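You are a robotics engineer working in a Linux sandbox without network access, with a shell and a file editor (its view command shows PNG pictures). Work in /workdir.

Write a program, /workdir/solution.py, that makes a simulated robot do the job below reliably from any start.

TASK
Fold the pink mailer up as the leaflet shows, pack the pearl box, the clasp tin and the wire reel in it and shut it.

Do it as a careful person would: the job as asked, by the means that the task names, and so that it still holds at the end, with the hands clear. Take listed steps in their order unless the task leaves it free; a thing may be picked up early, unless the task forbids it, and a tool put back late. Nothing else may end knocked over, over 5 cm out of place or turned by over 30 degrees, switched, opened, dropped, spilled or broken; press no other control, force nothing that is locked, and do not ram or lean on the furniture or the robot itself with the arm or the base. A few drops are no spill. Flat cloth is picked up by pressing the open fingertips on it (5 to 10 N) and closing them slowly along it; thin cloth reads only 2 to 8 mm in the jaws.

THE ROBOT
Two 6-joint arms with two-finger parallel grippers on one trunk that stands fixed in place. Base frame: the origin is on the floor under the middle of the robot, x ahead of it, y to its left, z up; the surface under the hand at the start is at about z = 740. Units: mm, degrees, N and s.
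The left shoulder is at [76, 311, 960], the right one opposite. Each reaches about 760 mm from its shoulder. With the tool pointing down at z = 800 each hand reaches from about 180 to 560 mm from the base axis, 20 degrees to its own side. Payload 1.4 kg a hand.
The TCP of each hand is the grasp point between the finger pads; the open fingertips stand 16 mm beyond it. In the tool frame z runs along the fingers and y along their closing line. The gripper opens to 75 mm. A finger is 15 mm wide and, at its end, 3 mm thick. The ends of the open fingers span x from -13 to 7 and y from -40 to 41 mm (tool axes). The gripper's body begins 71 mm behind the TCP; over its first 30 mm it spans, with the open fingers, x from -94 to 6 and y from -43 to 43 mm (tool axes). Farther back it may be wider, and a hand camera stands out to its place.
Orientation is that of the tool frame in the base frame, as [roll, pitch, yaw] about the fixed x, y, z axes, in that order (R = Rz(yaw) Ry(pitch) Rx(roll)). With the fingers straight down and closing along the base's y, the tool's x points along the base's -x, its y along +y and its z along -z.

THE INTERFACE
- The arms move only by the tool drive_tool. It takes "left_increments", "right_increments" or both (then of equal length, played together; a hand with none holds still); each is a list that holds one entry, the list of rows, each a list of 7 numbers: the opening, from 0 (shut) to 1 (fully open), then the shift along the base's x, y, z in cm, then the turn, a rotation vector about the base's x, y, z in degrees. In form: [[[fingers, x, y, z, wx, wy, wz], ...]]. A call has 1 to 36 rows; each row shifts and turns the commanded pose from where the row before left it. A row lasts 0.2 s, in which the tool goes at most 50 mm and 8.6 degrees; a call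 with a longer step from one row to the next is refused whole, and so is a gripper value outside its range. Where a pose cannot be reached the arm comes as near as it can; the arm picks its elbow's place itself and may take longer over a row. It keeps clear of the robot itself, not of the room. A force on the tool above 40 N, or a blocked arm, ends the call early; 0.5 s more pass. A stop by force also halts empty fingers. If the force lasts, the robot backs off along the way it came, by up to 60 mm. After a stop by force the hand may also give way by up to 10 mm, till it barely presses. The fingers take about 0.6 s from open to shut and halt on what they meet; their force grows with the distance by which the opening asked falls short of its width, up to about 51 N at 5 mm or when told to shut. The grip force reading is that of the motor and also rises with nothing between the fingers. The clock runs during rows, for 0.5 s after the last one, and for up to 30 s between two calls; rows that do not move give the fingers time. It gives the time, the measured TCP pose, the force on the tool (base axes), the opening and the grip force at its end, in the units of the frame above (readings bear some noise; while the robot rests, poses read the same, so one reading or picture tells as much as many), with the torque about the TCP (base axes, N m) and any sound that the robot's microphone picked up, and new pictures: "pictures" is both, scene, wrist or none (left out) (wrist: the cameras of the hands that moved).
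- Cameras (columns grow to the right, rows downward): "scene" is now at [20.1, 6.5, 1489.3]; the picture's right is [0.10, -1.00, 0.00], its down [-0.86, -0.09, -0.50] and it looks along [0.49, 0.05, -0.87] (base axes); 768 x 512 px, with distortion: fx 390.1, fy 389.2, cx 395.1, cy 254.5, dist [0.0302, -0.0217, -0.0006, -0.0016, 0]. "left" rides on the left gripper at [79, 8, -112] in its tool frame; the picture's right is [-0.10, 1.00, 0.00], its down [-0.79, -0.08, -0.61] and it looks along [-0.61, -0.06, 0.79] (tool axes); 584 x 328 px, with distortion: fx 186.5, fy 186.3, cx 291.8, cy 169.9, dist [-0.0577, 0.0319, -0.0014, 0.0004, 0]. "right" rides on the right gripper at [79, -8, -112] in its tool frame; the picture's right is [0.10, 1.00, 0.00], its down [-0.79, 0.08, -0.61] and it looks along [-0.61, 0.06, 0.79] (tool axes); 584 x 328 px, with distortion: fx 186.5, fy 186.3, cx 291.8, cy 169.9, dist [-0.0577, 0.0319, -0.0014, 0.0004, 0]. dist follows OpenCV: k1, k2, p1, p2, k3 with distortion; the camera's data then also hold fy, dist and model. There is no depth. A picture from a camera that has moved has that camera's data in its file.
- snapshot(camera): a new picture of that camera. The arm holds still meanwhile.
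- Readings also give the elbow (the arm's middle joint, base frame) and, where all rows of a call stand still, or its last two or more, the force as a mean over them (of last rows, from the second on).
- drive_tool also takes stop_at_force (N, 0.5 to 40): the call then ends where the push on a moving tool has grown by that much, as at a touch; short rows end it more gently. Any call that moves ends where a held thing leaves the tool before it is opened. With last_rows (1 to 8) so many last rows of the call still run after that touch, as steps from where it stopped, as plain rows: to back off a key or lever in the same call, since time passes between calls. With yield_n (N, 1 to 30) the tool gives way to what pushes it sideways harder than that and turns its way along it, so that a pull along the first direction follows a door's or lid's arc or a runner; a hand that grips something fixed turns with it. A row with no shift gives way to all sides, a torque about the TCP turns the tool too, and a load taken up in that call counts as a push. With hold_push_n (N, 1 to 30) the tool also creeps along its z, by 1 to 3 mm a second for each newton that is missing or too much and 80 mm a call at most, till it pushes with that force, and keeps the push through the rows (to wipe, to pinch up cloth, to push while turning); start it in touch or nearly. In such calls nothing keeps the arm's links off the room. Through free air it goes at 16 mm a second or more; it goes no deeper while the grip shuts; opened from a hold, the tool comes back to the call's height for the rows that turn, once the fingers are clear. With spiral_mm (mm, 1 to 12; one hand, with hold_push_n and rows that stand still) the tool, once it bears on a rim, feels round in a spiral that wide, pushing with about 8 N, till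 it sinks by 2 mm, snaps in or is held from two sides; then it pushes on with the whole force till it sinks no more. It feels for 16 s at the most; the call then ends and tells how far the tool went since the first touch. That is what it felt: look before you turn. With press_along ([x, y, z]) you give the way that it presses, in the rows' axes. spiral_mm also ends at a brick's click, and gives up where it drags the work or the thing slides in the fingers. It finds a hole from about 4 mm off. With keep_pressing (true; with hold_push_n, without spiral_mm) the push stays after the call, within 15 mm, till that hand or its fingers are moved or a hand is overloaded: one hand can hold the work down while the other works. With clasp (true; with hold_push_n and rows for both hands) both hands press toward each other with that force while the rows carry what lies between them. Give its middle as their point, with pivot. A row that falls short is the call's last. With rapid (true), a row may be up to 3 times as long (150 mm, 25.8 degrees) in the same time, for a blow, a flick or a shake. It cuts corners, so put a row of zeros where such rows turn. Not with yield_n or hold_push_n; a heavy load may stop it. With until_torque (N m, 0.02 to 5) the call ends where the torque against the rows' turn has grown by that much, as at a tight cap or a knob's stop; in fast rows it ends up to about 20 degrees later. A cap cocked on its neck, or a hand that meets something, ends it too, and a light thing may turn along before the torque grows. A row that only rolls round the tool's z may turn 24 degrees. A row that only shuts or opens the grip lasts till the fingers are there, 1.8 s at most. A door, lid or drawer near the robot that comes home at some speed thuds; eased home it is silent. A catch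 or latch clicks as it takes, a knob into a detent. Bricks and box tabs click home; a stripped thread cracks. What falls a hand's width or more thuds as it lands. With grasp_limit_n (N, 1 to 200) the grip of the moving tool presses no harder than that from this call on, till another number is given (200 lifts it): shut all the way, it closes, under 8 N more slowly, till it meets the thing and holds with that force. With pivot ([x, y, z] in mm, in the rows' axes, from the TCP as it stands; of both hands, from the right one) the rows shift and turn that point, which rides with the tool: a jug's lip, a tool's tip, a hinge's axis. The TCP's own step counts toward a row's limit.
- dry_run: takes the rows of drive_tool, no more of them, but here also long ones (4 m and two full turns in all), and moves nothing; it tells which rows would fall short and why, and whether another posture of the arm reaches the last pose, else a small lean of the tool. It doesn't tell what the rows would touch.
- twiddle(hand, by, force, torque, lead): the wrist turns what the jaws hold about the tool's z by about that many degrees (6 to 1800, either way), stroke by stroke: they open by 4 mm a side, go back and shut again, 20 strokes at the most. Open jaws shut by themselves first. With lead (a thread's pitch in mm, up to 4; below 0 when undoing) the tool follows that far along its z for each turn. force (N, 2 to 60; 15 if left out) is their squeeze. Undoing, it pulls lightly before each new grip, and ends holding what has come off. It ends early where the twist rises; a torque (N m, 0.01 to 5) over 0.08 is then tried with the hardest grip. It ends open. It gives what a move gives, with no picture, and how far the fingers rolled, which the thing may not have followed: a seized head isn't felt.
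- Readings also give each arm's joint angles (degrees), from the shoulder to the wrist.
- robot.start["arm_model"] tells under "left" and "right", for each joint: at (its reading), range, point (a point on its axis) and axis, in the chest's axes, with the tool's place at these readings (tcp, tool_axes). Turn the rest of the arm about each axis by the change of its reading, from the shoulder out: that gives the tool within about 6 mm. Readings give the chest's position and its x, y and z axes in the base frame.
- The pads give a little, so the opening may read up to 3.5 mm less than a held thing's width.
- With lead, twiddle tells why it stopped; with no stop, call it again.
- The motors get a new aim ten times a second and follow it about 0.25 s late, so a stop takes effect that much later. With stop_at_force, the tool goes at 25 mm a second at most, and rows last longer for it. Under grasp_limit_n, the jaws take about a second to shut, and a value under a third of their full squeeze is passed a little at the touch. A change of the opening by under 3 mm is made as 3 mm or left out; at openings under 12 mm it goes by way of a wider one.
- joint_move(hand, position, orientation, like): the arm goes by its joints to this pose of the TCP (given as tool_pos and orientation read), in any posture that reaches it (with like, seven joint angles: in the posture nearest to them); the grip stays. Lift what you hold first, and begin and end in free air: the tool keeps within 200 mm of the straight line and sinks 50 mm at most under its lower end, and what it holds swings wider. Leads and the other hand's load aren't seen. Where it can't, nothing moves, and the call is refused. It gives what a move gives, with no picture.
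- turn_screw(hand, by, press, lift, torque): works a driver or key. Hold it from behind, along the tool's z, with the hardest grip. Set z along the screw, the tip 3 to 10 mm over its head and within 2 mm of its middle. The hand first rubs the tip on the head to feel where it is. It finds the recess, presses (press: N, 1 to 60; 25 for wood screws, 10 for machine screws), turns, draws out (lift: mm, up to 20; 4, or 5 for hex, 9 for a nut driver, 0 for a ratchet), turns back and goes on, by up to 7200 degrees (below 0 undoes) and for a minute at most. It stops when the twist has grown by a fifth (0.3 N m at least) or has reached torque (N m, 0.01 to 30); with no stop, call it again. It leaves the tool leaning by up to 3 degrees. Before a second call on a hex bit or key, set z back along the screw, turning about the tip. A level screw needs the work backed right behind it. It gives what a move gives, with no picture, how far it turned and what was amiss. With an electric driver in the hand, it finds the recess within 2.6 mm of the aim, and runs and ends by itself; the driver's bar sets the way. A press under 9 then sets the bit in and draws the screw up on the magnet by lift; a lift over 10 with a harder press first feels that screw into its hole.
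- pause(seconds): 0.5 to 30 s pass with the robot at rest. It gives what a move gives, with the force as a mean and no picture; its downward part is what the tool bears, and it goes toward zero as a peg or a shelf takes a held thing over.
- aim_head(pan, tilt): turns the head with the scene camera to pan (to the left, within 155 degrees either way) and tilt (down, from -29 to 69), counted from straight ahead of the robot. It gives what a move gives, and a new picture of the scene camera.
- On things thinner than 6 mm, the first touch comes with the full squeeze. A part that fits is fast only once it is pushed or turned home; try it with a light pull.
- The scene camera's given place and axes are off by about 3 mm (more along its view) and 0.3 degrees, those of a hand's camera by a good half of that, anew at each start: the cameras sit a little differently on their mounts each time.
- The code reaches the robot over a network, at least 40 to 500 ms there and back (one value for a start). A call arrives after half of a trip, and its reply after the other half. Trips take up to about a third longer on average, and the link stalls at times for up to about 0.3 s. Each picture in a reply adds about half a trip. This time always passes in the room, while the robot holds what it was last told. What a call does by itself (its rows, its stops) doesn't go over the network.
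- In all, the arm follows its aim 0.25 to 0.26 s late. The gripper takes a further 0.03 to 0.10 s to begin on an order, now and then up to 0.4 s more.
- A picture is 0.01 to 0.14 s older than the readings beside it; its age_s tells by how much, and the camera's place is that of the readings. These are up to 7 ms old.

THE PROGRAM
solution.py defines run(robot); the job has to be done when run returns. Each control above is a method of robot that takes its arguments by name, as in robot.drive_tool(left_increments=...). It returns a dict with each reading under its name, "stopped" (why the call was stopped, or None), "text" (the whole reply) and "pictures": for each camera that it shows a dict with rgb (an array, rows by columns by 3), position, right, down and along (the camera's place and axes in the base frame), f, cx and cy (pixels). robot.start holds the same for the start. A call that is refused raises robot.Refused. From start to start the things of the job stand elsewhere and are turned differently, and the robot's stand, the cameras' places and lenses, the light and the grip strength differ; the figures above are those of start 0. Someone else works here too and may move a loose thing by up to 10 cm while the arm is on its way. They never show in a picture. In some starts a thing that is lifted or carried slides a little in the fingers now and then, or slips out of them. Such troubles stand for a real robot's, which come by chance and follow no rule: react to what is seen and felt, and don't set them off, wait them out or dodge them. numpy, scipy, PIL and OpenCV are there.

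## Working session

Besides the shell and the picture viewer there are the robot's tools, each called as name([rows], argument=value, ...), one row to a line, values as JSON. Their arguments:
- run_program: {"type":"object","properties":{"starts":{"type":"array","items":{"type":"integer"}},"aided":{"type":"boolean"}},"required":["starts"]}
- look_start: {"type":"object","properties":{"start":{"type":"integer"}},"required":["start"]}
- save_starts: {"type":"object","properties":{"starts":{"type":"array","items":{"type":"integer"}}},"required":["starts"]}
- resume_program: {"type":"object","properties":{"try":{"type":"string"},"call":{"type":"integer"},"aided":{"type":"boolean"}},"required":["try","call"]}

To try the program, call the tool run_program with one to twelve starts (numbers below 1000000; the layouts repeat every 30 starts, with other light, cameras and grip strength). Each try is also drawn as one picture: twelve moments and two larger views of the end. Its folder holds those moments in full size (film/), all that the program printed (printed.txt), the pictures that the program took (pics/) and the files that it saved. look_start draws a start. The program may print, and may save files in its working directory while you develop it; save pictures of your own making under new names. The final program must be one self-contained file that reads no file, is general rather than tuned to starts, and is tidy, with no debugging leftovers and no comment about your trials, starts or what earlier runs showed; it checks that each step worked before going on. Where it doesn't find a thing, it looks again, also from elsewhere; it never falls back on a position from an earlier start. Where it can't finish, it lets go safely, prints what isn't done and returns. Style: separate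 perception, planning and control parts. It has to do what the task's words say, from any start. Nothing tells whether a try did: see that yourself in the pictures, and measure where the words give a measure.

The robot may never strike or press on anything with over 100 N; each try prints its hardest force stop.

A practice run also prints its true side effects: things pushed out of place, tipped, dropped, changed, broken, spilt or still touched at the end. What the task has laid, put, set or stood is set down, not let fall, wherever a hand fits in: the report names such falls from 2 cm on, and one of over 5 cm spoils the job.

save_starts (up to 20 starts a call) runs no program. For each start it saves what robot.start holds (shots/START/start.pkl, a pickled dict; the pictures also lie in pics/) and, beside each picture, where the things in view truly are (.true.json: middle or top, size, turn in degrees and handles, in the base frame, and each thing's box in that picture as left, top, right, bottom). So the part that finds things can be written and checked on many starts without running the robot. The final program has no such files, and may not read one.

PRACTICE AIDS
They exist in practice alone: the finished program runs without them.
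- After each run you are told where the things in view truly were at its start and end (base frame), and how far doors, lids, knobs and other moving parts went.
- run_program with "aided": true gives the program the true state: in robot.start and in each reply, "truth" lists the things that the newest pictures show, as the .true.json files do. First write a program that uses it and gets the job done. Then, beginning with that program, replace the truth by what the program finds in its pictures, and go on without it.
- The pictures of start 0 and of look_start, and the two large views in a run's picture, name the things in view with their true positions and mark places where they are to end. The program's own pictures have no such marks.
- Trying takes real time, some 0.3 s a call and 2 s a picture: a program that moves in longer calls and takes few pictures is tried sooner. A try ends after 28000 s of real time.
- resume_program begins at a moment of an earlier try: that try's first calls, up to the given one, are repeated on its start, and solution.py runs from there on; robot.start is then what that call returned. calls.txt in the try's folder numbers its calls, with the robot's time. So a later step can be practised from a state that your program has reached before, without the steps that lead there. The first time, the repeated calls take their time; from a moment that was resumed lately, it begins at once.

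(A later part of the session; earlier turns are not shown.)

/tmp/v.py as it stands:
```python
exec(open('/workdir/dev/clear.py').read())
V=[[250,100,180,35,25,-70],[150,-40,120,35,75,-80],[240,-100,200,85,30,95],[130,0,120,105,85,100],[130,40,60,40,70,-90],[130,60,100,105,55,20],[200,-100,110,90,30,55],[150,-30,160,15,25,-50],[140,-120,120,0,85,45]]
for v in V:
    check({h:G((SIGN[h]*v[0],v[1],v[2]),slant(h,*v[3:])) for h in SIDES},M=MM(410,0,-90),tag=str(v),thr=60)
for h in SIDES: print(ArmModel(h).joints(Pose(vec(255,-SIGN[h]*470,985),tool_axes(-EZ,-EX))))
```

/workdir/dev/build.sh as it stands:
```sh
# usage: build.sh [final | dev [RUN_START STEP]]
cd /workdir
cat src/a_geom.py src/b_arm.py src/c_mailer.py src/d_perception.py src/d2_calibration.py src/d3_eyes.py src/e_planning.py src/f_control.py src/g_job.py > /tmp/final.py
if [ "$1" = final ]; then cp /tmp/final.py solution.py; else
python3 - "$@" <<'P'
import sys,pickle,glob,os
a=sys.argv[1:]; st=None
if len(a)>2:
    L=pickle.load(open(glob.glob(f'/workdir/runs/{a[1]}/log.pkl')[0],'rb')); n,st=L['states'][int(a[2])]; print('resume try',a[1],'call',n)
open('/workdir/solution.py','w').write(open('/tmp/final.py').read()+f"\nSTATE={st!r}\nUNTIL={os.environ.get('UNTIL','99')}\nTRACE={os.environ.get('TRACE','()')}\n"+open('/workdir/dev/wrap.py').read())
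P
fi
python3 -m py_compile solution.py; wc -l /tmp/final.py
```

```bash
cd /workdir && cat src/d_perception.py; ls runs | tail -30; ls start0/pics; cat dev/dev_*.py 2>/dev/null | head -200
```

```text
# ======================================================================================
# Perception
# ======================================================================================

class Picture:
    """An undistorted picture as maps of colour, with its camera and the pixels that are clear."""

    def __init__(self, shot):
        self.lens = np.array([[shot["f"], 0, shot["cx"]], [0, shot["fy"], shot["cy"]], [0, 0, 1]])
        axes = Rotation.from_matrix(np.column_stack([shot["right"], shot["down"], shot["along"]]))
        self.camera = Pose(vec(*shot["position"]), axes.as_matrix())
        rgb = np.asarray(shot["rgb"], np.float32)
        size = [-(-n // 16) * 16 for n in rgb.shape[1::-1]]
        maps = cv2.initUndistortRectifyMap(self.lens, vec(*shot["dist"]), None, self.lens, size, cv2.CV_32FC1)
        inside = cv2.remap(np.ones(rgb.shape[:2], np.uint8), *maps, cv2.INTER_NEAREST)
        self.clear = cv2.erode(inside, np.ones((5, 5), np.uint8))
        rgb = cv2.GaussianBlur(cv2.remap(rgb, *maps, cv2.INTER_LINEAR), (0, 0), 0.6)
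        red, green, blue = np.log(rgb + 8).transpose(2, 0, 1)
        self.light, self.warmth = (red + green + blue) / 3, red - blue
        magenta = red + blue - 2 * green
        card = cv2.erode((abs(magenta - 0.4) < 0.17).astype(np.uint8), np.ones((5, 5), np.uint8)) > 0
        level = np.median(magenta[card]) if card.sum() > 300 else 0.38
        self.pink = np.clip((magenta - level + 0.26) / 0.2, 0, 1) * (self.warmth > -0.3)

    def project(self, points, camera=None):
        """Pixels of points; those behind the camera land far outside the picture."""
        local = (camera or self.camera).inverse().apply(points)
        return local[..., :2] / np.maximum(local[..., 2:], 4) * self.lens.diagonal()[:2] + self.lens[:2, 2]

    def at_height(self, pixel, z):
        ray = self.camera.R @ np.linalg.solve(self.lens, vec(*pixel, 1))
        return self.camera.p + ray * (z - self.camera.p[2]) / ray[2]

    def sample(self, values, points):
        return map_coordinates(values, np.moveaxis(self.project(points), -1, 0)[::-1], order=1)

    def hide(self, bodies):
        """Marks the pixels that convex bodies may cover."""
        for points in bodies:
            if self.camera.inverse().apply(points)[:, 2].max() > 15:
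                cv2.fillConvexPoly(self.clear, cv2.convexHull(self.project(points).astype(np.int32)), 0)


class View:
    """A window of a picture in which a drawing of a model is compared with a map of what is seen."""

    def __init__(self, picture, seen, around, margin, coarseness=1):
        pixels, limit = picture.project(around), np.array(seen.shape[::-1])
        self.low = np.clip((pixels.min(0) - margin) // 16 * 16, 0, limit - 16).astype(int)
        high = np.clip((pixels.max(0) + margin) // 16 * 16 + 16, self.low + 16, limit).astype(int)
        window = np.s_[self.low[1]:high[1], self.low[0]:high[0]]
        self.picture, self.coarseness, self.levels = picture, coarseness, {}
        self.seen, self.clear = seen[window].astype(np.float32), picture.clear[window].astype(np.float32)

    def misfit(self, layers, grain):
        """Drawing less picture, at `grain` pixels a cell. A layer is polygons and their value."""
        grain *= self.coarseness
        size = (self.seen.shape[1] // grain, self.seen.shape[0] // grain)
        if grain not in self.levels:
            self.levels[grain] = [cv2.resize(a, size, interpolation=cv2.INTER_AREA)
                                  for a in (self.seen * self.clear, self.clear)]
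        seen, clear = self.levels[grain]
        canvas = np.zeros((size[1] * 4, size[0] * 4), np.uint8)
        for polygons, value in layers:
            corners = ((polygons - self.low + 0.5) * 4 / grain - 0.5) * 16
            cv2.fillPoly(canvas, corners.round().astype(np.int32), 255 * value, cv2.LINE_8, 4)
        drawn = cv2.resize(canvas, size, interpolation=cv2.INTER_AREA) * np.float32(1 / 255)
        return cv2.GaussianBlur(drawn * clear - seen, (0, 0), 1.0).ravel()


def fit(misfit, spread, step, grains):
    """Robust Gauss-Newton from coarse to fine: the best offsets and what the pictures tell of them.

    `step` is the change of each offset that moves the drawing by about a pixel.
    """
    offsets, prior = np.zeros(len(spread)), np.diag(1 / vec(*spread) ** 2)
    for grain in grains:
        steps = 0.7 * grain * vec(*step)
        for _ in range(7):
            error = misfit(offsets, grain)
            slopes = np.array([misfit(offsets + d, grain) - misfit(offsets - d, grain)
                               for d in np.diag(steps)]) / (2 * steps[:, None])
            weighted = slopes * (3 / (1 + (error / 0.35) ** 2))
            information = weighted @ slopes.T
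            change = np.linalg.solve(information + prior, -weighted @ error - prior @ offsets)
            offsets = offsets + np.clip(1.2 * change, -3 * steps, 3 * steps)
            if (abs(change) < 0.15 * steps).all():
                break
    return offsets, information


class MailerDrawing:
    """Draws the mailer as a camera sees it: pink faces, and cut edges that are not pink."""

    ORIGIN = vec(-240, -130)

    def __init__(self):
        self.chart = np.full((430, 480), -1, np.int32)
        for index, panel in enumerate(PANELS.values()):
            cv2.fillPoly(self.chart, [(panel.outline[:, :2] - self.ORIGIN).round().astype(np.int32)], index)
        self.outlines, owners, cuts = [], [], []
        for index, (name, panel) in enumerate(PANELS.items()):
            corners = panel.outline
            points = np.vstack([np.linspace(a, b, int(np.linalg.norm(b - a) / 14) + 1, endpoint=False)
                                for a, b in zip(corners, np.roll(corners, -1, 0))])
            self.outlines.append(np.array([points + EZ * CARD / 2, points - EZ * CARD / 2]))
            joined = [p for n, p in PANELS.items() if p.parent and name in (n, p.parent)]
            for a, b in zip(points, np.roll(points, -1, 0)):
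                if not any(abs((vec(a, b) - p.crease) @ p.outward).max() < 0.1 for p in joined):
                    owners.append(index)
                    cuts.append([a + EZ * CARD / 2, b + EZ * CARD / 2, b - EZ * CARD / 2, a - EZ * CARD / 2])
        self.owners, self.cuts = np.array(owners), np.array(cuts)

    def layers(self, mailer, picture, camera=None):
        poses = [mailer.frame @ pose for pose in mailer.placements().values()]
        camera = camera or picture.camera
        faces = [(face[None], 1) for pose, outline in zip(poses, self.outlines)
                 for face in picture.project(pose.apply(outline), camera)]
        origins, axes = np.array([pose.p for pose in poses]), np.array([pose.R for pose in poses])
        cuts = self.cuts @ axes[self.owners].transpose(0, 2, 1) + origins[self.owners, None]
        outward = np.cross(cuts[:, 1] - cuts[:, 0], cuts[:, 0] - cuts[:, 3])
        outward /= np.linalg.norm(outward, axis=1, keepdims=True)
        middles = cuts.mean(1) + outward
        facing = ((camera.p - middles) * outward).sum(1) > 0
        cuts, middles = cuts[facing], middles[facing]
        starts, eye = (middles - origins[:, None]) @ axes, (camera.p - origins[:, None]) @ axes
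        share = starts[..., 2] / (starts[..., 2] - eye[..., 2] + 1e-9)
        hits = starts[..., :2] + share[..., None] * (eye - starts)[..., :2] - self.ORIGIN
        hits = np.clip(hits, 0, (479, 429)).round().astype(int)
        struck = self.chart[hits[..., 1], hits[..., 0]] == np.arange(len(poses))[:, None]
        hidden = (struck & (share > 0) & (share < 1)).any(0)
        return faces + [(picture.project(cuts[~hidden], camera), 0)]


DRAWING = MailerDrawing()


def mailer_view(picture, mailer, margin=40, coarseness=1):
    return View(picture, picture.pink, mailer.corners(), margin, coarseness)


def mailer_misfit(views, mailer, grain):
    return np.concatenate([view.misfit(DRAWING.layers(mailer, view.picture), grain) for view in views])


def mailer_cost(views, mailer, grain=2):
    return np.log1p((mailer_misfit(views, mailer, grain) / 0.35) ** 2).sum()


def fit_mailer(views, mailer, creases=(), grains=(4, 2, 1)):
    """The mailer moved on the table, and folded at the given creases, to match the pictures."""
    def changed(x):
        moved = Mailer(mailer.frame.turned(EZ * x[2], mailer.frame.p).shifted(vec(x[0], x[1], 0)), mailer.angles)
        return moved.folded({name: mailer.angles[name] + by for name, by in zip(creases, x[3:])})

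    levers = [max(PANELS[name].length, {"back wall": 150, "lid": 130}.get(name, 50)) for name in creases]
    offsets, _ = fit(lambda x, grain: mailer_misfit(views, changed(x), grain),
                     [40, 40, 15] + [10] * len(creases), [2, 2, 0.8] + [150 / r for r in levers], grains)
    return changed(offsets)


def search_mailer(picture, mailer, yaws):
    """Looks for the mailer, folded as given, all over the picture and at all these headings."""
    card = cv2.morphologyEx((picture.pink > 0.5) * picture.clear, cv2.MORPH_OPEN, np.ones((3, 3), np.uint8))
    count, _, stats, middles = cv2.connectedComponentsWithStats(card)
    if count < 2 or stats[1:, cv2.CC_STAT_AREA].max() < 1500:
        return None
    corners = mailer.placed(Pose(np.zeros(3))).corners()
    middle = (corners.min(0) + corners.max(0)) / 2
    spot = picture.at_height(middles[1 + stats[1:, cv2.CC_STAT_AREA].argmax()], TABLE_Z + middle[2])
    views = [View(picture, picture.pink, spot[None], 180)]
    guesses = [mailer.placed(on_table(*(spot - turn(EZ * yaw) @ middle)[:2], yaw)) for yaw in yaws]
    guesses = [fit_mailer(views, guess, grains=(8, 4)) for guess in guesses]
    return fit_mailer(views, min(guesses, key=lambda guess: mailer_cost(views, guess)), grains=(2, 1))


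def mismatch(view, mailer):
    """Share of the mailer's area in the picture that the model fails to explain."""
    wrong = abs(view.misfit(DRAWING.layers(mailer, view.picture), 2)) > 0.6
    return 4 * wrong.sum() / max((view.seen * view.clear).sum(), 500)


def locate_mailer(picture, guesses, creases=()):
    """The guess that fits the picture best, sought farther afield if none fits well where it is."""
    views = [View(picture, picture.pink, np.vstack([guess.corners() for guess in guesses]), 100)]
    best = min((fit_mailer(views, guess, creases, (4, 2)) for guess in guesses), key=lambda m: mailer_cost(views, m))
    if mismatch(views[0], best) > 0.25:
        elsewhere = search_mailer(picture, best, range(0, 360, 30))
        if elsewhere and mailer_cost(views, elsewhere) < 0.8 * mailer_cost(views, best):
            return elsewhere
    return best


def measure_creases(views, mailer, likely):
    """The mailer with creases at the angles that the pictures show, given likely angles for each."""
    def cost(name, angle):
        doubt = min(30, ((abs(angle - vec(*likely[name])).min()) / 12) ** 2)
        return mailer_cost(views, mailer.folded({name: angle})) + doubt

    for name in list(likely) * (2 if len(likely) > 1 else 1):
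        angles = np.r_[mailer.angles[name], (-44 if "ear" in name else -16):125:7]
        mailer = mailer.folded({name: min(angles, key=lambda angle: cost(name, angle))})
    return fit_mailer(views, mailer, list(likely), (2, 1))


def has_moved(picture, mailer):
    views = [mailer_view(picture, mailer)]
    seen = fit_mailer(views, mailer, grains=(8, 4, 2))
    return (apart(seen.frame, mailer.frame) > 8
            and mailer_cost(views, seen) < 0.8 * mailer_cost(views, mailer) - 30)


@dataclass
class Table:
    """The free depth of the table: from its front edge to the foot of the leaflet."""
    edge: float
    leaflet: float

    def holds(self, point, margin=0.0):
        return self.edge + margin < point[0] < self.leaflet - margin and abs(point[1]) < 600 - margin


def table_grid(xs, ys):
    return np.stack(np.meshgrid(xs, ys, [TABLE_Z], indexing="ij"), -1)[:, :, 0]


def wood_colour(picture):
    """Warmth and lightness of the table top."""
    grid = table_grid(np.arange(360, 680, 8.0), np.arange(-560, 560, 8.0))
    warmth, light, pink, clear = (picture.sample(values, grid) for values in
                                  (picture.warmth, picture.light, picture.pink, picture.clear))
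    bare = (clear > 0) & (pink < 0.2) & (warmth > 0.25)
    return (np.median(warmth[bare]), np.median(light[bare])) if bare.sum() > 30 else (0.65, 4.3)


def find_table(picture):
    wood, _ = wood_colour(picture)
    xs, ys = np.arange(180, 960, 2.0), np.arange(-540, 541, 4.0)
    warmth, pink, clear = (picture.sample(values, table_grid(xs, ys))
                           for values in (picture.warmth, picture.pink, picture.clear))
    known = (clear > 0) & (pink < 0.2)
    bare = ((warmth > wood - 0.14) & known).sum(1)
    edge = xs[np.argmin(np.cumsum((bare - 0.6 * known.sum(1))[xs < 450]))]
    paper = ((warmth < wood - 0.3) & known).sum(1) * 4
    behind = (paper > 250) & (xs > edge + 380)
    return Table(edge, xs[behind.argmax()] if behind.any() else xs[-1])


def find_items(picture, items, table):
    """Poses of those items that the picture shows whole, told apart by colour and size."""
    wood, wood_light = wood_colour(picture)
    foreign = np.clip((wood - 0.2 - picture.warmth) / 0.28, 0, 1) * (1 - picture.pink)
    foreign = cv2.GaussianBlur(foreign, (0, 0), 0.7)
    solid = cv2.morphologyEx((foreign > 0.5) * picture.clear, cv2.MORPH_OPEN, np.ones((5, 5), np.uint8))
    count, labels, stats, middles = cv2.connectedComponentsWithStats(solid)
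    best = {}
    for label in range(1, count):
        spot = picture.at_height(middles[label], TABLE_Z + ITEM_HEIGHT / 2)
        if not table.holds(spot, 5) or picture.camera.inverse().apply(spot)[2] < 0:
            continue
        blob = labels == label
        blue = np.percentile(picture.warmth[blob], 30) < wood - 1.1
        dark = np.percentile(picture.light[blob], 30) < wood_light - 0.1
        name = "clasp tin" if blue else "wire reel" if dark else "pearl box"
        for item in (i for i in items if i.name == name):
            pose, error = fit_item(picture, foreign, item, spot, stats[label, cv2.CC_STAT_AREA])
            if error < best.get(name, (None, 0.3))[1]:
                best[name] = pose, error
    return {name: pose for name, (pose, _) in best.items()}


def fit_item(picture, foreign, item, spot, area):
    """Lays the item's outline over a blob: its pose, and the share of its area that does not match."""
    def outline(x):
        pose = on_table(spot[0] + x[0], spot[1] + x[1], x[2])
        return cv2.convexHull(picture.project(item.corners(pose)).astype(np.float32))[:, 0]

    def misfit(x, grain):
        return view.misfit([(outline(x)[None], 1)], grain)

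    expected = cv2.contourArea(outline(np.zeros(3)))
    if not 0.55 < area / expected < 1.7:
        return None, np.inf
    view = View(picture, foreign, item.corners(on_table(*spot[:2], 0)), 0.3 * np.sqrt(expected))
    yaw = 0 if item.round else min(range(0, 180, 15), key=lambda a: (misfit(vec(0, 0, a), 1) ** 2).sum())
    scale = np.linalg.norm(spot - picture.camera.p) / picture.lens[0, 0]
    offsets, _ = fit(lambda x, grain: misfit(x + EZ * yaw, grain), (15, 15, 15), (scale, scale, 2 * scale), (2, 1))
    best = offsets + EZ * yaw
    near = np.zeros(view.seen.shape, np.uint8)
    cv2.fillConvexPoly(near, (1.25 * outline(best) - 0.25 * outline(best).mean(0) - view.low).astype(np.int32), 1)
    wrong = (abs(misfit(best, 1)) > 0.5) | (view.clear.ravel() == 0)
    return on_table(spot[0] + best[0], spot[1] + best[1], best[2]), (wrong * near.ravel()).sum() / expected


081_start8
082_start0
082_start1
082_start12
082_start19
082_start2
082_start3
083_start15
083_start27
083_start8
084_start0
084_start8
085_start8
086_start0
086_start15
086_start8
087_start0
087_start15
087_start3
088_start3
089_start8
090_start8
091_start8
092_start8
093_start8
094_start8
095_start0
095_start3
095_start8
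096_start0
000_left.json
000_left.png
000_right.json
000_right.png
000_scene.json
000_scene.png
```

```bash
cd /workdir && cat dev/wrap.py; cat dev/ed.py; cat dev/fake.py; cat dev/mont.py; sed -n '/def side/,/^def [a-z]*(/p' dev/steps.py | head -80
```

```text
import pickle, base64, time, zlib, traceback, sys
np.set_printoptions(precision=0, suppress=True, linewidth=200)
def abbr(n): return ''.join(w[0] for w in n.split()).upper() if ' ' in n else n
def things(r):
    t=r.get('truth',[]); return t['things'] if isinstance(t,dict) else t
def freeze(o):
    if isinstance(o,(Pose,Goal,Mailer,Item,Table,Hold)): return ('@',type(o).__name__,freeze(vars(o)))
    if isinstance(o,dict): return {k:freeze(v) for k,v in o.items()}
    if isinstance(o,list): return [freeze(v) for v in o]
    return o
def thaw(o):
    if isinstance(o,tuple) and len(o)==3 and isinstance(o[0],str) and o[0]=='@': return globals()[o[1]](**thaw(o[2]))
    if isinstance(o,dict): return {k:thaw(v) for k,v in o.items()}
    if isinstance(o,list): return [thaw(v) for v in o]
    return o
class Spy:
    def __init__(s,robot): s.robot=robot; s.start=robot.start; s.Refused=robot.Refused; s.n=0; s.log=[]; s.ang={}; s.items={}; s.fresh=set(); s.M=None; s.raw=None; s.job=None; s.t=0; s.take(robot.start)
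    def take(s,r):
        seen={}; s.t=r.get('time_s',s.t)
        for x in things(r):
            if x['name']=='pink mailer': s.M=on_table(*x['centre'][:2],x['yaw']); s.raw=x
            elif 'now' in x: n=x['name'][12:]; n='tuck' if 'tuck' in n else n; s.ang[n]=x['now']; seen[n]=x
            elif 'pink' not in x['name']: s.items[x['name']]=x
        if not seen or s.M is None: return
        s.fresh=set(seen); ax=lambda n: s.M.R.T@vec(*seen[n]['axis'])
        def tilt(n,e):
            u=ax(n)*(-1 if 'right' in n else 1)*e; return np.degrees(np.arctan2(u[2],u[1]*e))
        def put(n,v):
            if n not in s.fresh and len(v): s.ang[n]=float(np.mean(v)); s.fresh.add(n)
        for end,e in END_SIGN.items(): put(end+' wall',[tilt(n,e) for n in seen if n.endswith(end+' ear')])
        if 'back wall' in s.fresh: put('lid',[wrap(tilt(n,1)-s.ang['back wall']) for n in seen if 'wing' in n])
    def where(s):
        f=sys._getframe(); o=[]
        while f:
            if isinstance(f.f_locals.get('self'),Job) and f.f_code.co_name not in('work','look','<lambda>'): o.append(f.f_code.co_name)
            f=f.f_back
        return o[0] if o else ''
    def __getattr__(s,k):
        def f(**kw):
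            r=getattr(s.robot,k)(**kw); s.n+=1; s.take(r); j=s.job
            q={a:b for a,b in r.items() if a!='pictures'}; q['pictures']={c:{a:b for a,b in p.items() if a!='rgb'} for c,p in r.get('pictures',{}).items()}
            s.log.append(dict(n=s.n,where=s.where(),call=k,r=q,ang=dict(s.ang),fresh=set(s.fresh),raw=s.raw,frame=freeze(j.hands.frame),mailer=freeze(j.eyes.mailer),items=freeze(j.eyes.items),
                goal={h:freeze(j.motion[h].goal) for h in SIDES},aim={h:j.motion[h].aim for h in SIDES},errors={h:j.motion[h].model.errors for h in SIDES},scene=j.eyes.calibration.scene_errors))
            odd=[x for x in r['text'].split('\n') if not x.startswith(('left_','right_','chest','head','time_s','left joints','right joints','stops so far'))]
            if odd and k not in('snapshot','aim_head'): print(' !',s.n,s.where(),' | '.join(odd)[:110])
            return r
        return f
def state_of(job,spy,step):
    e=job.eyes; d=dict(step=step,n=spy.n,ang=spy.ang,table=e.table,mailer=e.mailer,items=e.items,backdrop=e.backdrop,scene=e.calibration.scene_errors,packers=job.packers)
    for h in SIDES: a=job.motion[h]; d[h]=[a.model.errors,a.aim,a.trim,a.goal]
    return base64.b64encode(zlib.compress(pickle.dumps(freeze(d)))).decode()
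def restore(job,spy,state):
    d=thaw(pickle.loads(zlib.decompress(base64.b64decode(state)))); e=job.eyes; spy.n=d['n']; spy.ang={**d['ang'],**spy.ang}
    e.table,e.mailer,e.items,e.backdrop,e.calibration.scene_errors,job.packers=[d[k] for k in('table','mailer','items','backdrop','scene','packers')]; job.hands.frame=e.mailer.frame
    for h in SIDES: a=job.motion[h]; a.model.errors,a.aim,a.trim,a.goal=d[h]
    return d['step']
def run(robot):
    spy=Spy(robot); job=Job(spy); spy.job=job; first=restore(job,spy,STATE) if STATE else 0; states={}; V=open('verbose.txt','w'); looks=[]
    look=job.eyes.look; t0=time.process_time(); now=[first]
    def loud(expected=None,cameras=()):
        n0=spy.n; before=freeze(job.mailer); look(expected,cameras); m=job.mailer; f=m.frame
        looks.append(dict(n0=n0,n=spy.n,expected=expected,cameras=cameras,before=before,after=freeze(m),where=spy.where()))
        o=f'{spy.n} {spy.where()} {f.p[:2]} {yaw_of(f):.0f}'
        if spy.M: o+=f' d{f.p[:2]-spy.M.p[:2]} {wrap(yaw_of(f)-yaw_of(spy.M)):.0f} t{spy.raw["tilt"]}'
        print(o,*[f'{abbr(k)} {m.angles[k]:.0f}/{spy.ang.get(k,0):.0f}'+'?'*(k not in spy.fresh) for k in expected or ()],file=V)
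    job.eyes.look=loud
    init=Setback.__init__
    def noisy(self,*a): init(self,*a); print(' setback',spy.n,spy.where(),str(a[0])[:60]); print(' setback',spy.n,spy.where(),a,file=V)
    Setback.__init__=noisy
    play=job.motion._play
    def traced(*a,**k):
        play(*a,**k)
        if now[0] in TRACE: r=job.motion.reply; [spy.snapshot(camera=c) for c in ['scene']+[c for c in SIDES if c in TRACE]]; job.motion.reply=r
    job.motion._play=traced
    move=job.motion.move
    def split(paths,rest=0,**k):
        n=max(len(p) for p in paths.values())
        if now[0] not in TRACE or n<2: return move(paths,rest=rest,**k)
        for i in range(n): move({h:[p[min(i,len(p)-1)]] for h,p in paths.items()},rest=rest*(i==n-1),**k)
    job.motion.move=split
    work=job.work
    def counted(action,expected,done,trouble,*a,**k):
        def d():
            ok=done()
            if not ok: print(' redo',spy.n,trouble[4:],*[f'{abbr(k)} {job.angles[k]:.0f}/{spy.ang.get(k,0):.0f}' for k in expected])
            return ok
        if TRACE: k['tries']=1
        work(action,expected,d,trouble,*a,**k)
    job.work=counted
    try:
        for i,(name,step) in enumerate(job.steps()):
            if i<first: continue
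            now[0]=i; states[i]=(spy.n,state_of(job,spy,i)); print('--',i,name,spy.n,spy.t,file=V)
            if i>UNTIL: break
            step()
        print('DONE',end=' ')
    except (Failure,Setback,robot.Refused) as e: print('FAILED step',now[0],spy.n,repr(e)[:150])
    except Exception: print(traceback.format_exc()[-900:])
    finally:
        pickle.dump(dict(log=spy.log,states=states,looks=looks,table=freeze(job.eyes.table),backdrop=job.eyes.backdrop),open('log.pkl','wb')); V.close()
        print(f'calls {spy.n} t {spy.t:.0f} cpu {time.process_time()-t0:.0f}')
def sub(f,a,b):
    s=open(f).read(); assert s.count(a)==1,(f,a,s.count(a)); open(f,'w').write(s.replace(a,b))
def cut(f,a,b,new=''):
    s=open(f).read(); i=s.index(a); j=s.index(b,i); open(f,'w').write(s[:i]+new+s[j:])
A,B,M,D,K,Y,P,C,J=['/workdir/src/'+f for f in ('a_geom.py','b_arm.py','c_mailer.py','d_perception.py','d2_calibration.py','d3_eyes.py','e_planning.py','f_control.py','g_job.py')]
W='/workdir/dev/wrap.py'
import sys,pickle,json,glob,functools,collections
exec(open('/tmp/final.py').read())
np.set_printoptions(precision=0, suppress=True, linewidth=200)
src=open('/workdir/dev/clear.py').read(); exec(src[src.index('def MM'):src.index('import itertools')])
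LAY={}
for s in range(30):
    t=json.load(open(glob.glob(f'/workdir/shots/{s}/pics/*scene*.true.json')[0])); t=t['things'] if isinstance(t,dict) else t
    LAY[s]={x['name']:x for x in t}
def where():
    f=sys._getframe()
    while f:
        if isinstance(f.f_locals.get('self'),Job) and f.f_code.co_name not in('work','look','<lambda>','play','aim'): return f.f_code.co_name
        f=f.f_back
class Robot:
    Refused=KeyError
    def __init__(s,n): s.start=pickle.load(open(f'/workdir/shots/{n}/start.pkl','rb')); s.t=0
    def pause(s,seconds): s.t+=seconds
    def aim_head(s,**k): pass
def fake(n,edge,leaflet,collide=False,first=0,last=99):
    R=Robot(n); job=Job(R); L=LAY[n]; e=job.eyes; m=L['pink mailer']; e.table=Table(edge,leaflet); e.mailer=Mailer(on_table(*m['centre'][:2],m['yaw'])); job.hands.frame=e.mailer.frame
    for it in e.items: it.pose=on_table(*L[it.name]['centre'][:2],L[it.name]['yaw'])
    def look(expected=None,cameras=()): e.mailer=e.mailer.folded(expected or {})
    e.look=look; e.mailer_has_moved=lambda: False; e.spot=lambda c,i: []; job.holds=lambda s,i: True; job.calibrate=lambda v: None
    worst=collections.defaultdict(lambda:(99,)); hits=collections.defaultdict(lambda:(99,)); low=[]; counts=collections.Counter(); mode=['move']
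    def play(aims,rest=0,**o):
        w=where(); R.t+=0.2*(max(len(a) for a in aims.values())+rest)+0.8; counts['calls']+=1
        if collide and mode[0]=='swing':
            for k in range(0,max(len(a) for a in aims.values()),1):
                G={h:Goal(e.mailer.frame.inverse()@job.motion[h].model.tip(aims[h][k][0] if h in aims else job.motion[h].model.joints(job.motion[h].goal.pose)),round(job.motion[h].goal.gap)) for h in SIDES}
                for d,nm in check(G,e.mailer.angles,e.mailer.frame,quiet=True)[:3]:
                    if 'joint' not in nm and (nm[0]+'.'!=nm[:2] or {'l':LEFT,'r':RIGHT}[nm[0]] in aims): hits[w,nm]=min(hits[w,nm],(round(d),k,len(list(aims.values())[0])))
        for h,a in aims.items():
            H=job.motion[h]; H.aim=a[-1][0]; H.q=H.model.joints(H.goal.pose); H.gap=H.goal.gap
            if w=='pinch_up' and H.gap==0: H.gap=66
    job.motion._play=play; job.motion.settle=lambda *a,**k: None
    sw=job.motion._swing
    def swing(g,**o): mode[0]='swing'; sw(g,**o); mode[0]='move'
    job.motion.travel=swing
    Hand.tip=property(lambda H: H.goal.pose if hasattr(H,"goal") else H.model.tip(H.q))
    for h in SIDES:
        def aim(goal,H=job.motion[h],h=h):
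            q=H.model.joints(goal.pose); w=where(); mg=min(H.model.margin(goal.pose),q[2]-35); k=(w,h[0]); worst[k]=min(worst[k],(round(mg),tuple(int(v) for v in q)))
            if w not in('pick','set_down'):
                for B in H.model.bodies(q,goal.gap,0)[:5]: low.extend([(*p[:2],w) for p in B[B[:,2]<762]])
            return Hand.aim_for(H,goal)
        job.motion[h].aim_for=aim
    drag=job.drag
    def fdrag(tr):
        drag(tr); a,b=[np.array([tr[h][k].p for h in SIDES]) for k in (0,-1)]; ang=lambda p: np.degrees(np.arctan2(*(p[1]-p[0])[1::-1]))
        e.mailer=e.mailer.placed(e.mailer.frame.turned(EZ*(ang(b)-ang(a)),a[0]).shifted(b[0]-a[0])); counts['drags']+=1
    job.drag=fdrag
    sd=job.set_down; parks=[]
    def fsd(s,i,spot): sd(s,i,spot); parks.append((i.name[:5],*map(int,spot[:2])))
    job.set_down=fsd
    err=''
    for i,(name,step) in enumerate(job.steps()):
        if i==0: job.hands.rest(clear_of_table); continue
        if i>last: break
        try: step()
        except (Failure,Setback) as x: err=f'FAIL {i} {x}'; break
    return dict(err=err,worst=worst,hits=hits,low=low,counts=counts,t=R.t,parks=parks)
if __name__=='__main__':
    for edge,leaf in ((190,674),(340,815)):
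        r=fake(8 if edge==190 else 16,edge,leaf,True); print(edge,r['err'],r['counts'],r['t'],r['parks'])
        print(' joints',[(k,v) for k,v in r['worst'].items() if v[0]<10])
        print(' hits',[(k,v) for k,v in r['hits'].items() if v[0]<12])
        P=np.array([p[:2] for p in r['low']]); print(' low',P.min(0),P.max(0),{p[2] for p in r['low'] if abs(p[1])>300})
import sys,glob,cv2,numpy as np
# usage: mont.py run pattern-list cols scale [gamma]
run=glob.glob(f'/workdir/runs/{sys.argv[1]}_*')[0]
fs=[]
for pat in sys.argv[2].split(','): fs+=sorted(glob.glob(f'{run}/pics/{pat}.png'))
cols=int(sys.argv[3]); sc=float(sys.argv[4]); ims=[]
for f in fs:
    im=cv2.imread(f)
    if 'scene' in f: im=cv2.resize(im[150:355,210:575],(584,328),interpolation=cv2.INTER_CUBIC)
    im=cv2.resize(im,None,fx=sc,fy=sc,interpolation=cv2.INTER_CUBIC if sc>1 else cv2.INTER_AREA)
    im=(255*(im/255.)**0.75).astype(np.uint8)
    cv2.putText(im,f.split('/')[-1][:-4],(3,14),0,0.5,(0,255,0),1); ims.append(im)
while len(ims)%cols: ims.append(ims[0]*0)
cv2.imwrite('/workdir/pics/t.png',np.vstack([np.hstack(ims[i:i+cols]) for i in range(0,len(ims),cols)]))
def side(x,h,trace=True,fix=True):
    press_on(x,OTHER[h],holder(OTHER[h],-58,-9,14,62,12),[(-10,-30,110),(0,-5,50)]); s=SIGN[h]; R=slant(h,78,30,90)
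    if fix: nudge(x,h)
    else: flatten(x,h)
    x.travel(**{h:G((s*255,-8,70),R)}); x.move(**{h:G((s*245,-8,8),R)}); x.m.settle(h)
    x.move(**{h:G((s*217,-8,8),R)},speed=40,keep_trim=True)
    push(x,[hem_goal(h,*w,az=np.interp(w[4],(30,70),(78,90))) for w in HEM]+[hem_goal(h,90,166,48,22,90,30,(-1,-2))],speed=50); x.see(); x.show('166',h)
    g=hem_goal(h,90,180,45,10,90,30,(0,0)); push(x,[replace(g,gap=20)],speed=50)
    x.m.set_gap({h:0},limit=200); x.see(); x.show('pinch',h)
    x.m.set_gap({h:30}); x.move(**{h:Goal(g.pose.shifted(-g.pose.R[:,2]*70),30)})
    R=slant(h,40,70,0)
    x.move(**{h:[G((s*94,-5,85),R),G((s*94,-5,71),R)]}); x.m.settle(h,tolerance=2)
    x.move(**{h:[G((s*94,-5,66),R),Goal(Pose(vec(s*94,-5,66),R),0,pressing(R,14,0.1))]},speed=50,keep_trim=True)
    x.move(**{h:[G((s*94,-5,68),R),G((s*94,-5,110),R)]}); x.see(); x.show('off',h)
    park(x,h); let_go(x)
TRAY={'back wall':88,'front wall':88,**{f'{h} {n}':v for h in SIDES for n,v in (('back ear',90),('front ear',90),('outer wall',90),('wall top',81),('inner wall',98))}}
def lid_angles(lid,wing=88,tuck=0): return {**TRAY,'lid':lid,'tuck':tuck,'left lid wing':wing,'right lid wing':wing}
def wing_goal(h,b,lid,phi=58,d=22,a=66,gap=0,back=0,down=0):
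    s=SIGN[h]; P=Mailer(None).folded(lid_angles(lid,b)).placements()[h+' lid wing']
    T=P@Pose(vec(s*(87+d),119.5+a,0),tool_axes(-vec(s*cos(phi),sin(phi),0),vec(s*sin(phi),-cos(phi),0)))
    return Goal(T.shifted(-T.R[:,2]*back),gap,-EZ*down)
def seat(x,h):
```

View /workdir/start0/pics/000_scene.png

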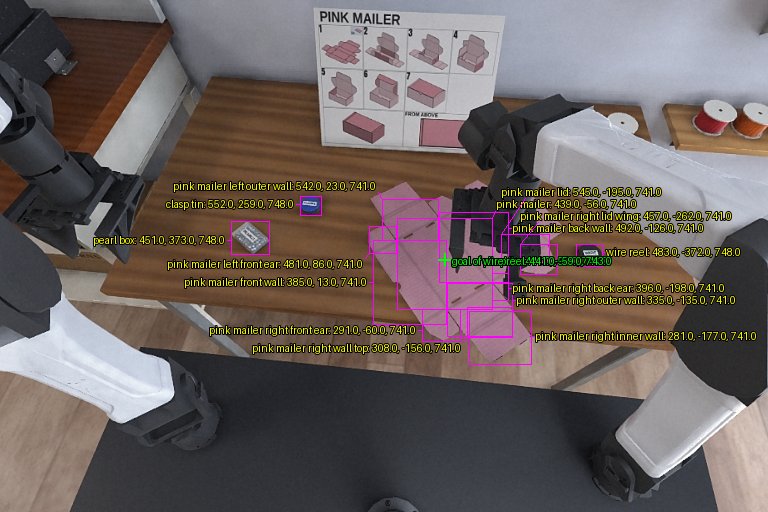

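```bash
cd /workdir && cat runs/095_start8/verbose.txt | tail -12; TRACE='(7,"left")' UNTIL=7 sh dev/build.sh dev 095_start8 7
```

```text
270 fold_front_wall [454.  -2.] -82 d[-3.  2.] 0 t0 FW 15/16 BW 82/83 lid 1/0
277 slide [449.  -0.] -87 d[-2.  1.] -0 t0
297 fold_front_wall [450.  -2.] -86 d[-3.  0.] 1 t0 FW 49/48 BW 81/82 lid 1/1
319 fold_front_wall [452.  -2.] -86 d[-2.  1.] -0 t0 FW 87/87 LFE -12/-13 RFE -12/-13 BW 81/82 lid 2/0
-- 6 folding the four ears in 319 706.9
357 fold_ears [453.  -2.] -86 d[-2.  1.] 0 t0 LBE 90/88 LFE 94/91 BW 74/76 FW 79/78 lid 2/0
369 take_front_wall [436.  -3.] -90 d[-2.  1.] 0 t0
373 bring_to [437.  -4.] -90 d[-2.  1.] -0 t0
406 fold_ears [437.  -4.] -90 d[-3.  1.] -0 t0 RBE 92/91 RFE 92/89 BW 73/74 FW 80/80 lid 1/-1
-- 7 rolling and locking the left side wall 406 873.4
 setback 446 finish ('stopped in row 11 (left hand): the held thing left the tool; the commanded pose is now the measured one',)
456 lock_side [404. 109.] -79 d[ 68. -37.] 48 t9 LOW 59/34 LWT 8/0 LIW -15/2 BW 81/10 FW -5/83 lid 31/-10 LLW -35/1
resume try 095_start8 call 406
2147 /tmp/final.py
```

resume_program(try="095_start8", call=406, aided=true)

```text
start 8: the program ran to its end; ended at 1000 s after 169 calls; force stops 1, the hardest at 40 N; side effects: none; picture: runs/097_start8/film.png
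truly, at the start (base frame, mm): pink mailer middle [394.0, -21.0, 741.0], turned -88.0 degrees; pearl box middle [666.0, 266.0, 748.0], turned 91.0 degrees; pink mailer inside top [398.0, -21.0, 743.0], turned -88.0 degrees; clasp tin middle [423.0, 296.0, 748.0], turned 148.0 degrees; wire reel middle [491.0, -398.0, 748.0], turned 29.0 degrees; pink mailer right wall top middle [400.0, -186.0, 741.0], turned to 0.0 degrees (shut 90.0, open 0.0); pink mailer right outer wall middle [399.0, -151.0, 741.0], turned to -0.0 degrees (shut 90.0, open 0.0); pink mailer right front ear middle [312.0, -144.0, 741.0], turned to -0.0 degrees (shut 90.0, open 0.0); pink mailer right inner wall middle [402.0, -220.0, 741.0], turned to 0.0 degrees (shut 90.0, open 0.0); pink mailer left front ear middle [303.0, 95.0, 741.0], turned to -0.0 degrees (shut 90.0, open 0.0); pink mailer left outer wall middle [389.0, 109.0, 741.0], turned to -0.0 degrees (shut 90.0, open 0.0); pink mailer left wall top middle [387.0, 144.0, 741.0], turned to 0.0 degrees (shut 90.0, open 0.0); pink mailer right back ear middle [485.0, -138.0, 741.0], turned to 0.0 degrees (shut 90.0, open 0.0); pink mailer left inner wall middle [386.0, 178.0, 741.0], turned to 0.0 degrees (shut 90.0, open 0.0); pink mailer front wall middle [306.0, -25.0, 741.0], turned to 0.0 degrees (shut 90.0, open 0.0); pink mailer left back ear middle [476.0, 102.0, 741.0], turned to 0.0 degrees (shut 90.0, open 0.0)
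truly, at the end (base frame, mm): pink mailer middle [441.0, -4.0, 741.0], turned -90.0 degrees; pink mailer inside top [445.0, -4.0, 743.0], turned -90.0 degrees; clasp tin middle [423.0, 437.0, 748.0], turned 170.0 degrees; wire reel middle [527.0, -415.0, 748.0], turned 23.0 degrees; pink mailer right lid wing middle [507.0, -114.0, 859.0], turned to -4.1 degrees (shut 90.0, open 0.0); pink mailer left wall top middle [442.0, 133.0, 794.0], turned to 55.3 degrees (shut 90.0, open 0.0); pink mailer left lid wing middle [505.0, 106.0, 860.0], turned to 1.4 degrees (shut 90.0, open 0.0); pink mailer left inner wall middle [442.0, 102.0, 805.0], turned to 59.6 degrees (shut 90.0, open 0.0); pink mailer right inner wall middle [441.0, -202.0, 751.0], turned to 18.0 degrees (shut 90.0, open 0.0); pink mailer right front ear middle [408.0, -99.0, 773.0], turned to 89.1 degrees (shut 90.0, open 0.0); pink mailer left outer wall middle [442.0, 114.0, 766.0], turned to 50.8 degrees (shut 90.0, open 0.0); pink mailer left front ear middle [408.0, 92.0, 773.0], turned to 88.8 degrees (shut 90.0, open 0.0); pink mailer right wall top middle [441.0, -169.0, 742.0], turned to 0.1 degrees (shut 90.0, open 0.0); pink mailer right back ear middle [475.0, -99.0, 773.0], turned to 90.4 degrees (shut 90.0, open 0.0); pink mailer right outer wall middle [441.0, -134.0, 742.0], turned to 0.1 degrees (shut 90.0, open 0.0); pink mailer left back ear middle [475.0, 91.0, 773.0], turned to 88.5 degrees (shut 90.0, open 0.0)
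truly, parts that move: pink mailer right wall top turns from 90 (shut) to 0 (open) degrees: 0 at the start, -0.4 to 4.3 on the way, 0.1 at the end; pink mailer right outer wall turns from 90 (shut) to 0 (open) degrees: -0 at the start, -0.1 to 0.4 on the way, 0.1 at the end; pink mailer right front ear turns from 90 (shut) to 0 (open) degrees: -0 at the start, -27.9 to 169.6 on the way, 89.1 at the end; pink mailer right inner wall turns from 90 (shut) to 0 (open) degrees: 0 at the start, 0 to 41.3 on the way, 18 at the end; pink mailer left front ear turns from 90 (shut) to 0 (open) degrees: -0 at the start, -27.9 to 167.6 on the way, 88.8 at the end; pink mailer left outer wall turns from 90 (shut) to 0 (open) degrees: -0 at the start, -0.1 to 90.4 on the way, 50.8 at the end; pink mailer left wall top turns from 90 (shut) to 0 (open) degrees: 0 at the start, -0.2 to 98.2 on the way, 55.3 at the end; pink mailer right back ear turns from 90 (shut) to 0 (open) degrees: 0 at the start, -24.9 to 154.7 on the way, 90.4 at the end
 redo 575 left side wall does not lock LOW 51/51 LWT 47/55 LIW 69/60 BW 84/86 FW 86/86 lid 4/1 LLW 3/1
FAILED step 7 575 Failure('the left side wall does not lock')
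calls 575 t 998 cpu 5
```

```bash
cd /workdir && python3 dev/v.py 097 440 575 l FW,BW,LOW,LWT,LIW,LFE,LBE; grep -n "stop\|heard" runs/097_start8/calls.txt | tail; ls runs/097_start8/pics | tail -80 | tr '\n' ' '
```

```text
441 right_wal l[-110 81 124] e[2 -2 1] F[0 -1 -2] g0 => [440, -5] -90 t0 BW86 FW80 LBE88 LFE91? LIW18? LOW0? LWT0?
444 right_wal l[-201 82 143] e[1 -1 0] F[-1 -3 0] g0 => [440, -5] -90 t0 BW86 FW80 LBE88? LFE91 LIW18? LOW0? LWT0?
447 right_wal l[-231 -9 145] e[1 -2 1] F[0 -3 1] g0 => [440, -5] -90 t0 BW86 FW80 LBE88? LFE91? LIW18 LOW0? LWT0?
450 right_wal l[-89 -97 94] e[1 1 0] F[-1 -3 2] g0 => [440, -5] -90 t0 BW86 FW80 LBE88? LFE91 LIW18? LOW0 LWT0?
453 right_wal l[-71 -88 33] e[-1 0 -1] F[1 0 -2] g0 => [440, -5] -90 t0 BW86 FW80 LBE88 LFE91 LIW18? LOW0 LWT0?
456 right_wal l[-69 -78 42] e[1 -1 0] F[0 1 2] g0 => [440, -5] -90 t0 BW86 FW80 LBE88 LFE91 LIW18? LOW0 LWT0
459 right_wal l[-68 -60 47] e[2 -2 0] F[1 2 1] g0 => [440, -5] -90 t0 BW86 FW92 LBE88 LFE91 LIW18? LOW0 LWT0
462 right_wal l[-69 -60 46] e[1 -1 -1] F[0 2 1] g0 => [440, -5] -90 t0 BW86 FW92 LBE88 LFE91 LIW18? LOW0 LWT0
465 right_wal l[-69 -60 46] e[1 -1 -1] F[0 2 0] g0 => [440, -5] -90 t0 BW86 FW92 LBE88 LFE91 LIW18? LOW0 LWT0
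468 right_wal l[-69 -59 46] e[1 -1 -1] F[-2 1 -1] g0 => [440, -5] -90 t0 BW86 FW92 LBE88 LFE91 LIW18? LOW0 LWT0
471 right_wal l[-70 -69 44] e[0 0 -1] F[-1 0 -1] g0 => [440, -5] -90 t0 BW86 FW87 LBE88 LFE91 LIW18? LOW0 LWT0
474 right_wal l[-91 -78 106] e[-1 1 1] F[-1 0 2] g0 => [440, -5] -90 t0 BW86 FW87 LBE88 LFE91 LIW18? LOW0 LWT0?
477 roll_side l[-254 -8 69] e[1 0 -1] F[-1 1 2] g0 => [440, -5] -90 t0 BW86 FW87 LBE88? LFE91? LIW18 LOW0? LWT0
480 roll_side l[-254 -8 69] e[1 0 -1] F[-1 2 0] g0 => [440, -5] -90 t0 BW86 FW87 LBE88? LFE91? LIW18 LOW0 LWT0
483 roll_side l[-246 -9 8] e[-1 -1 0] F[0 0 -1] g0 => [440, -5] -90 t0 BW86 FW87 LBE88? LFE91? LIW18 LOW0 LWT0
486 roll_side l[-245 -9 8] e[0 -1 0] F[1 1 1] g0 => [440, -5] -90 t0 BW86 FW87 LBE88? LFE91? LIW18 LOW0 LWT0
489 roll_side l[-215 -12 4] e[2 -4 -4] F[1 -2 0] g0 => [440, -5] -90 t0 BW86 FW87 LBE88? LFE91 LIW18 LOW0 LWT0
492 roll_side l[-207 -9 33] e[0 -1 -1] F[1 -4 4] g0 => [440, -5] -90 t0 BW86 FW87 LBE88 LFE91 LIW26 LOW6 LWT4
495 roll_side l[-179 -9 76] e[-2 -1 -3] F[1 -1 1] g0 => [440, -5] -90 t0 BW86 FW87 LBE88 LFE91 LIW31 LOW28 LWT8
498 roll_side l[-141 -9 102] e[-2 -1 1] F[1 -2 0] g0 => [440, -5] -90 t0 BW86 FW87 LBE88 LFE90 LIW33 LOW51 LWT9
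501 roll_side l[-135 -9 92] e[-2 -1 2] F[1 1 -2] g30 => [440, -5] -90 t0 BW86 FW87 LBE88 LFE90 LIW33 LOW58 LWT9
504 roll_side l[-124 -7 78] e[0 0 2] F[1 1 -2] g60 => [440, -5] -90 t0 BW86 FW87 LBE88 LFE90 LIW33 LOW66 LWT9
507 roll_side l[-94 -6 72] e[3 -3 3] F[0 0 0] g60 => [440, -5] -90 t0 BW86 FW87 LBE90 LFE90 LIW30 LOW90 LWT7
510 roll_side l[-82 -3 61] e[2 -1 2] F[1 0 0] g56 => [440, -5] -90 t0 BW86 FW87 LBE90 LFE90 LIW44 LOW90 LWT43
513 roll_side l[-72 -3 45] e[6 3 5] F[2 2 -3] g50 => [440, -5] -90 t0 BW86 FW87 LBE90 LFE90 LIW44 LOW90 LWT73
516 roll_side l[-79 -3 28] e[5 4 4] F[0 -2 -1] g36 => [440, -5] -90 t0 BW86 FW87 LBE90 LFE90 LIW47 LOW90 LWT98
519 roll_side l[-86 -3 23] e[4 5 3] F[1 1 -3] g25 => [440, -5] -90 t0 BW86 FW87 LBE90 LFE90 LIW63 LOW90 LWT98
522 roll_side l[-88 -3 23] e[7 5 3] F[-3 -2 2] g24 => [440, -5] -90 t0 BW86 FW87 LBE89 LFE89 LIW64 LOW89 LWT97
525 roll_side l[-94 -4 23] e[0 4 4] F[-1 -1 0] g9 => [441, -5] -90 t0 BW86 FW86 LBE90 LFE90 LIW111 LOW90 LWT69
528 roll_side l[-94 -3 23] e[1 5 4] F[-1 0 0] g30 => [441, -5] -90 t0 BW86 FW86 LBE89 LFE89 LIW95 LOW89 LWT71
531 roll_side l[-98 -43 78] e[-3 0 -2] F[-2 -2 1] g30 => [440, -4] -90 t0 BW86 FW86 LBE88 LFE89 LIW60 LOW51 LWT55
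534 roll_side l[-95 -7 84] e[-1 -2 -1] F[2 3 1] g0 => [440, -4] -90 t0 BW86 FW86 LBE88 LFE89 LIW60 LOW51 LWT55
537 roll_side l[-95 -5 71] e[-1 0 0] F[1 4 -2] g0 => [440, -4] -90 t0 BW86 FW86 LBE88 LFE89 LIW60 LOW51 LWT55
540 roll_side l[-94 -6 67] e[0 -1 1] F[0 -1 0] g0 => [440, -4] -90 t0 BW86 FW86 LBE88 LFE89 LIW62 LOW51 LWT57
543 roll_side l[-93 -5 67] e[1 0 1] F[0 1 -15] g0 => [440, -4] -90 t0 BW86 FW86 LBE88 LFE89 LIW62 LOW51 LWT57
546 roll_side l[-95 -5 69] e[-1 0 1] F[0 0 2] g0 => [440, -4] -90 t0 BW86 FW86 LBE88 LFE89 LIW61 LOW51 LWT57
549 roll_side l[-94 -5 110] e[0 0 0] F[2 4 0] g0 => [440, -4] -90 t0 BW86 FW86 LBE88 LFE89 LIW60 LOW51 LWT55
552 finish l[-205 -47 189] e[-1 1 -1] F[-1 -3 0] g0 => [440, -4] -90 t0 BW86 FW86 LBE88 LFE89 LIW60? LOW51? LWT55
555 finish l[-205 -47 188] e[-1 1 -2] F[1 -1 0] g0 => [441, -4] -90 t0 BW86 FW86 LBE88 LFE89 LIW60? LOW51? LWT55
558 finish l[-205 -47 188] e[-1 1 -2] F[0 0 0] g0 => [441, -4] -90 t0 BW86 FW86 LBE88 LFE89 LIW60 LOW51? LWT55?
561 finish l[-205 -47 188] e[-1 1 -2] F[0 -1 -1] g0 => [441, -4] -90 t0 BW86 FW86 LBE88 LFE89 LIW60 LOW51? LWT55?
564 finish l[-205 -47 188] e[-1 1 -2] F[0 -1 0] g0 => [441, -4] -90 t0 BW86 FW86 LBE88 LFE89 LIW60 LOW51? LWT55?
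567 finish l[-205 -47 188] e[-1 0 -2] F[0 0 0] g0 => [441, -4] -90 t0 BW86 FW86 LBE88? LFE89? LIW60? LOW51? LWT55
570 finish l[-205 -47 188] e[-1 0 -2] F[0 -1 0] g0 => [441, -4] -90 t0 BW86 FW86 LBE88? LFE89 LIW60 LOW51 LWT55 => [441, -4] -90 t0 BW86 FW86 LBE88? LFE89 LIW60 LOW51 LWT55
569_left.json 569_left.png 571_scene.json 571_scene.png 572_left.json 572_left.png 574_scene.json 574_scene.png 575_left.json 575_left.png 577_scene.json 577_scene.png 578_left.json 578_left.png 580_scene.json 580_scene.png 581_left.json 581_left.png 583_scene.json 583_scene.png 584_left.json 584_left.png 586_scene.json 586_scene.png 587_left.json 587_left.png 589_scene.json 589_scene.png 590_left.json 590_left.png 592_scene.json 592_scene.png 593_left.json 593_left.png 595_scene.json 595_scene.png 596_left.json 596_left.png 598_scene.json 598_scene.png 599_left.json 599_left.png 601_scene.json 601_scene.png 602_left.json 602_left.png 604_scene.json 604_scene.png 605_left.json 605_left.png 607_scene.json 607_scene.png 608_left.json 608_left.png 610_scene.json 610_scene.png 611_left.json 611_left.png 613_scene.json 613_scene.png 614_left.json 614_left.png 616_scene.json 616_scene.png 617_left.json 617_left.png 619_scene.json 619_scene.png 620_left.json 620_left.png 622_scene.json 622_scene.png 623_left.json 623_left.png 624_scene.json 624_scene.png 625_left.json 625_left.png 626_right.json 626_right.png 
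```

```bash
cd /workdir && grep -l "click" runs/*/printed.txt runs/*/calls.txt 2>/dev/null | tr '\n' ' '; for r in $(grep -l "pinch" runs/0[5-8]*/printed.txt); do echo $r; grep -n -A1 -B1 "^pinch\|click" $r | cut -c1-230 | head -14; done 2>/dev/null | head -120
```

```text
runs/055_start8/printed.txt runs/058_start8/printed.txt runs/050_start8/printed.txt
runs/052_start8/printed.txt
runs/053_start8/printed.txt
runs/054_start8/printed.txt
runs/056_start8/printed.txt
```

```bash
cd /workdir && python3 dev/mont.py 097 '56[0369]_left,57[258]_left,58[147]_left,56[258]_scene,57[147]_scene' 4 0.7; ls runs/097_start8/pics/*_left.png | sed 's/.*\///' | tr '\n' ' '
```

```text
460_left.png 464_left.png 467_left.png 470_left.png 473_left.png 476_left.png 479_left.png 482_left.png 485_left.png 488_left.png 491_left.png 494_left.png 497_left.png 500_left.png 503_left.png 506_left.png 509_left.png 512_left.png 515_left.png 518_left.png 521_left.png 524_left.png 527_left.png 530_left.png 533_left.png 536_left.png 539_left.png 542_left.png 545_left.png 548_left.png 551_left.png 554_left.png 557_left.png 560_left.png 563_left.png 566_left.png 569_left.png 572_left.png 575_left.png 578_left.png 581_left.png 584_left.png 587_left.png 590_left.png 593_left.png 596_left.png 599_left.png 602_left.png 605_left.png 608_left.png 611_left.png 614_left.png 617_left.png 620_left.png 623_left.png 625_left.png 
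```

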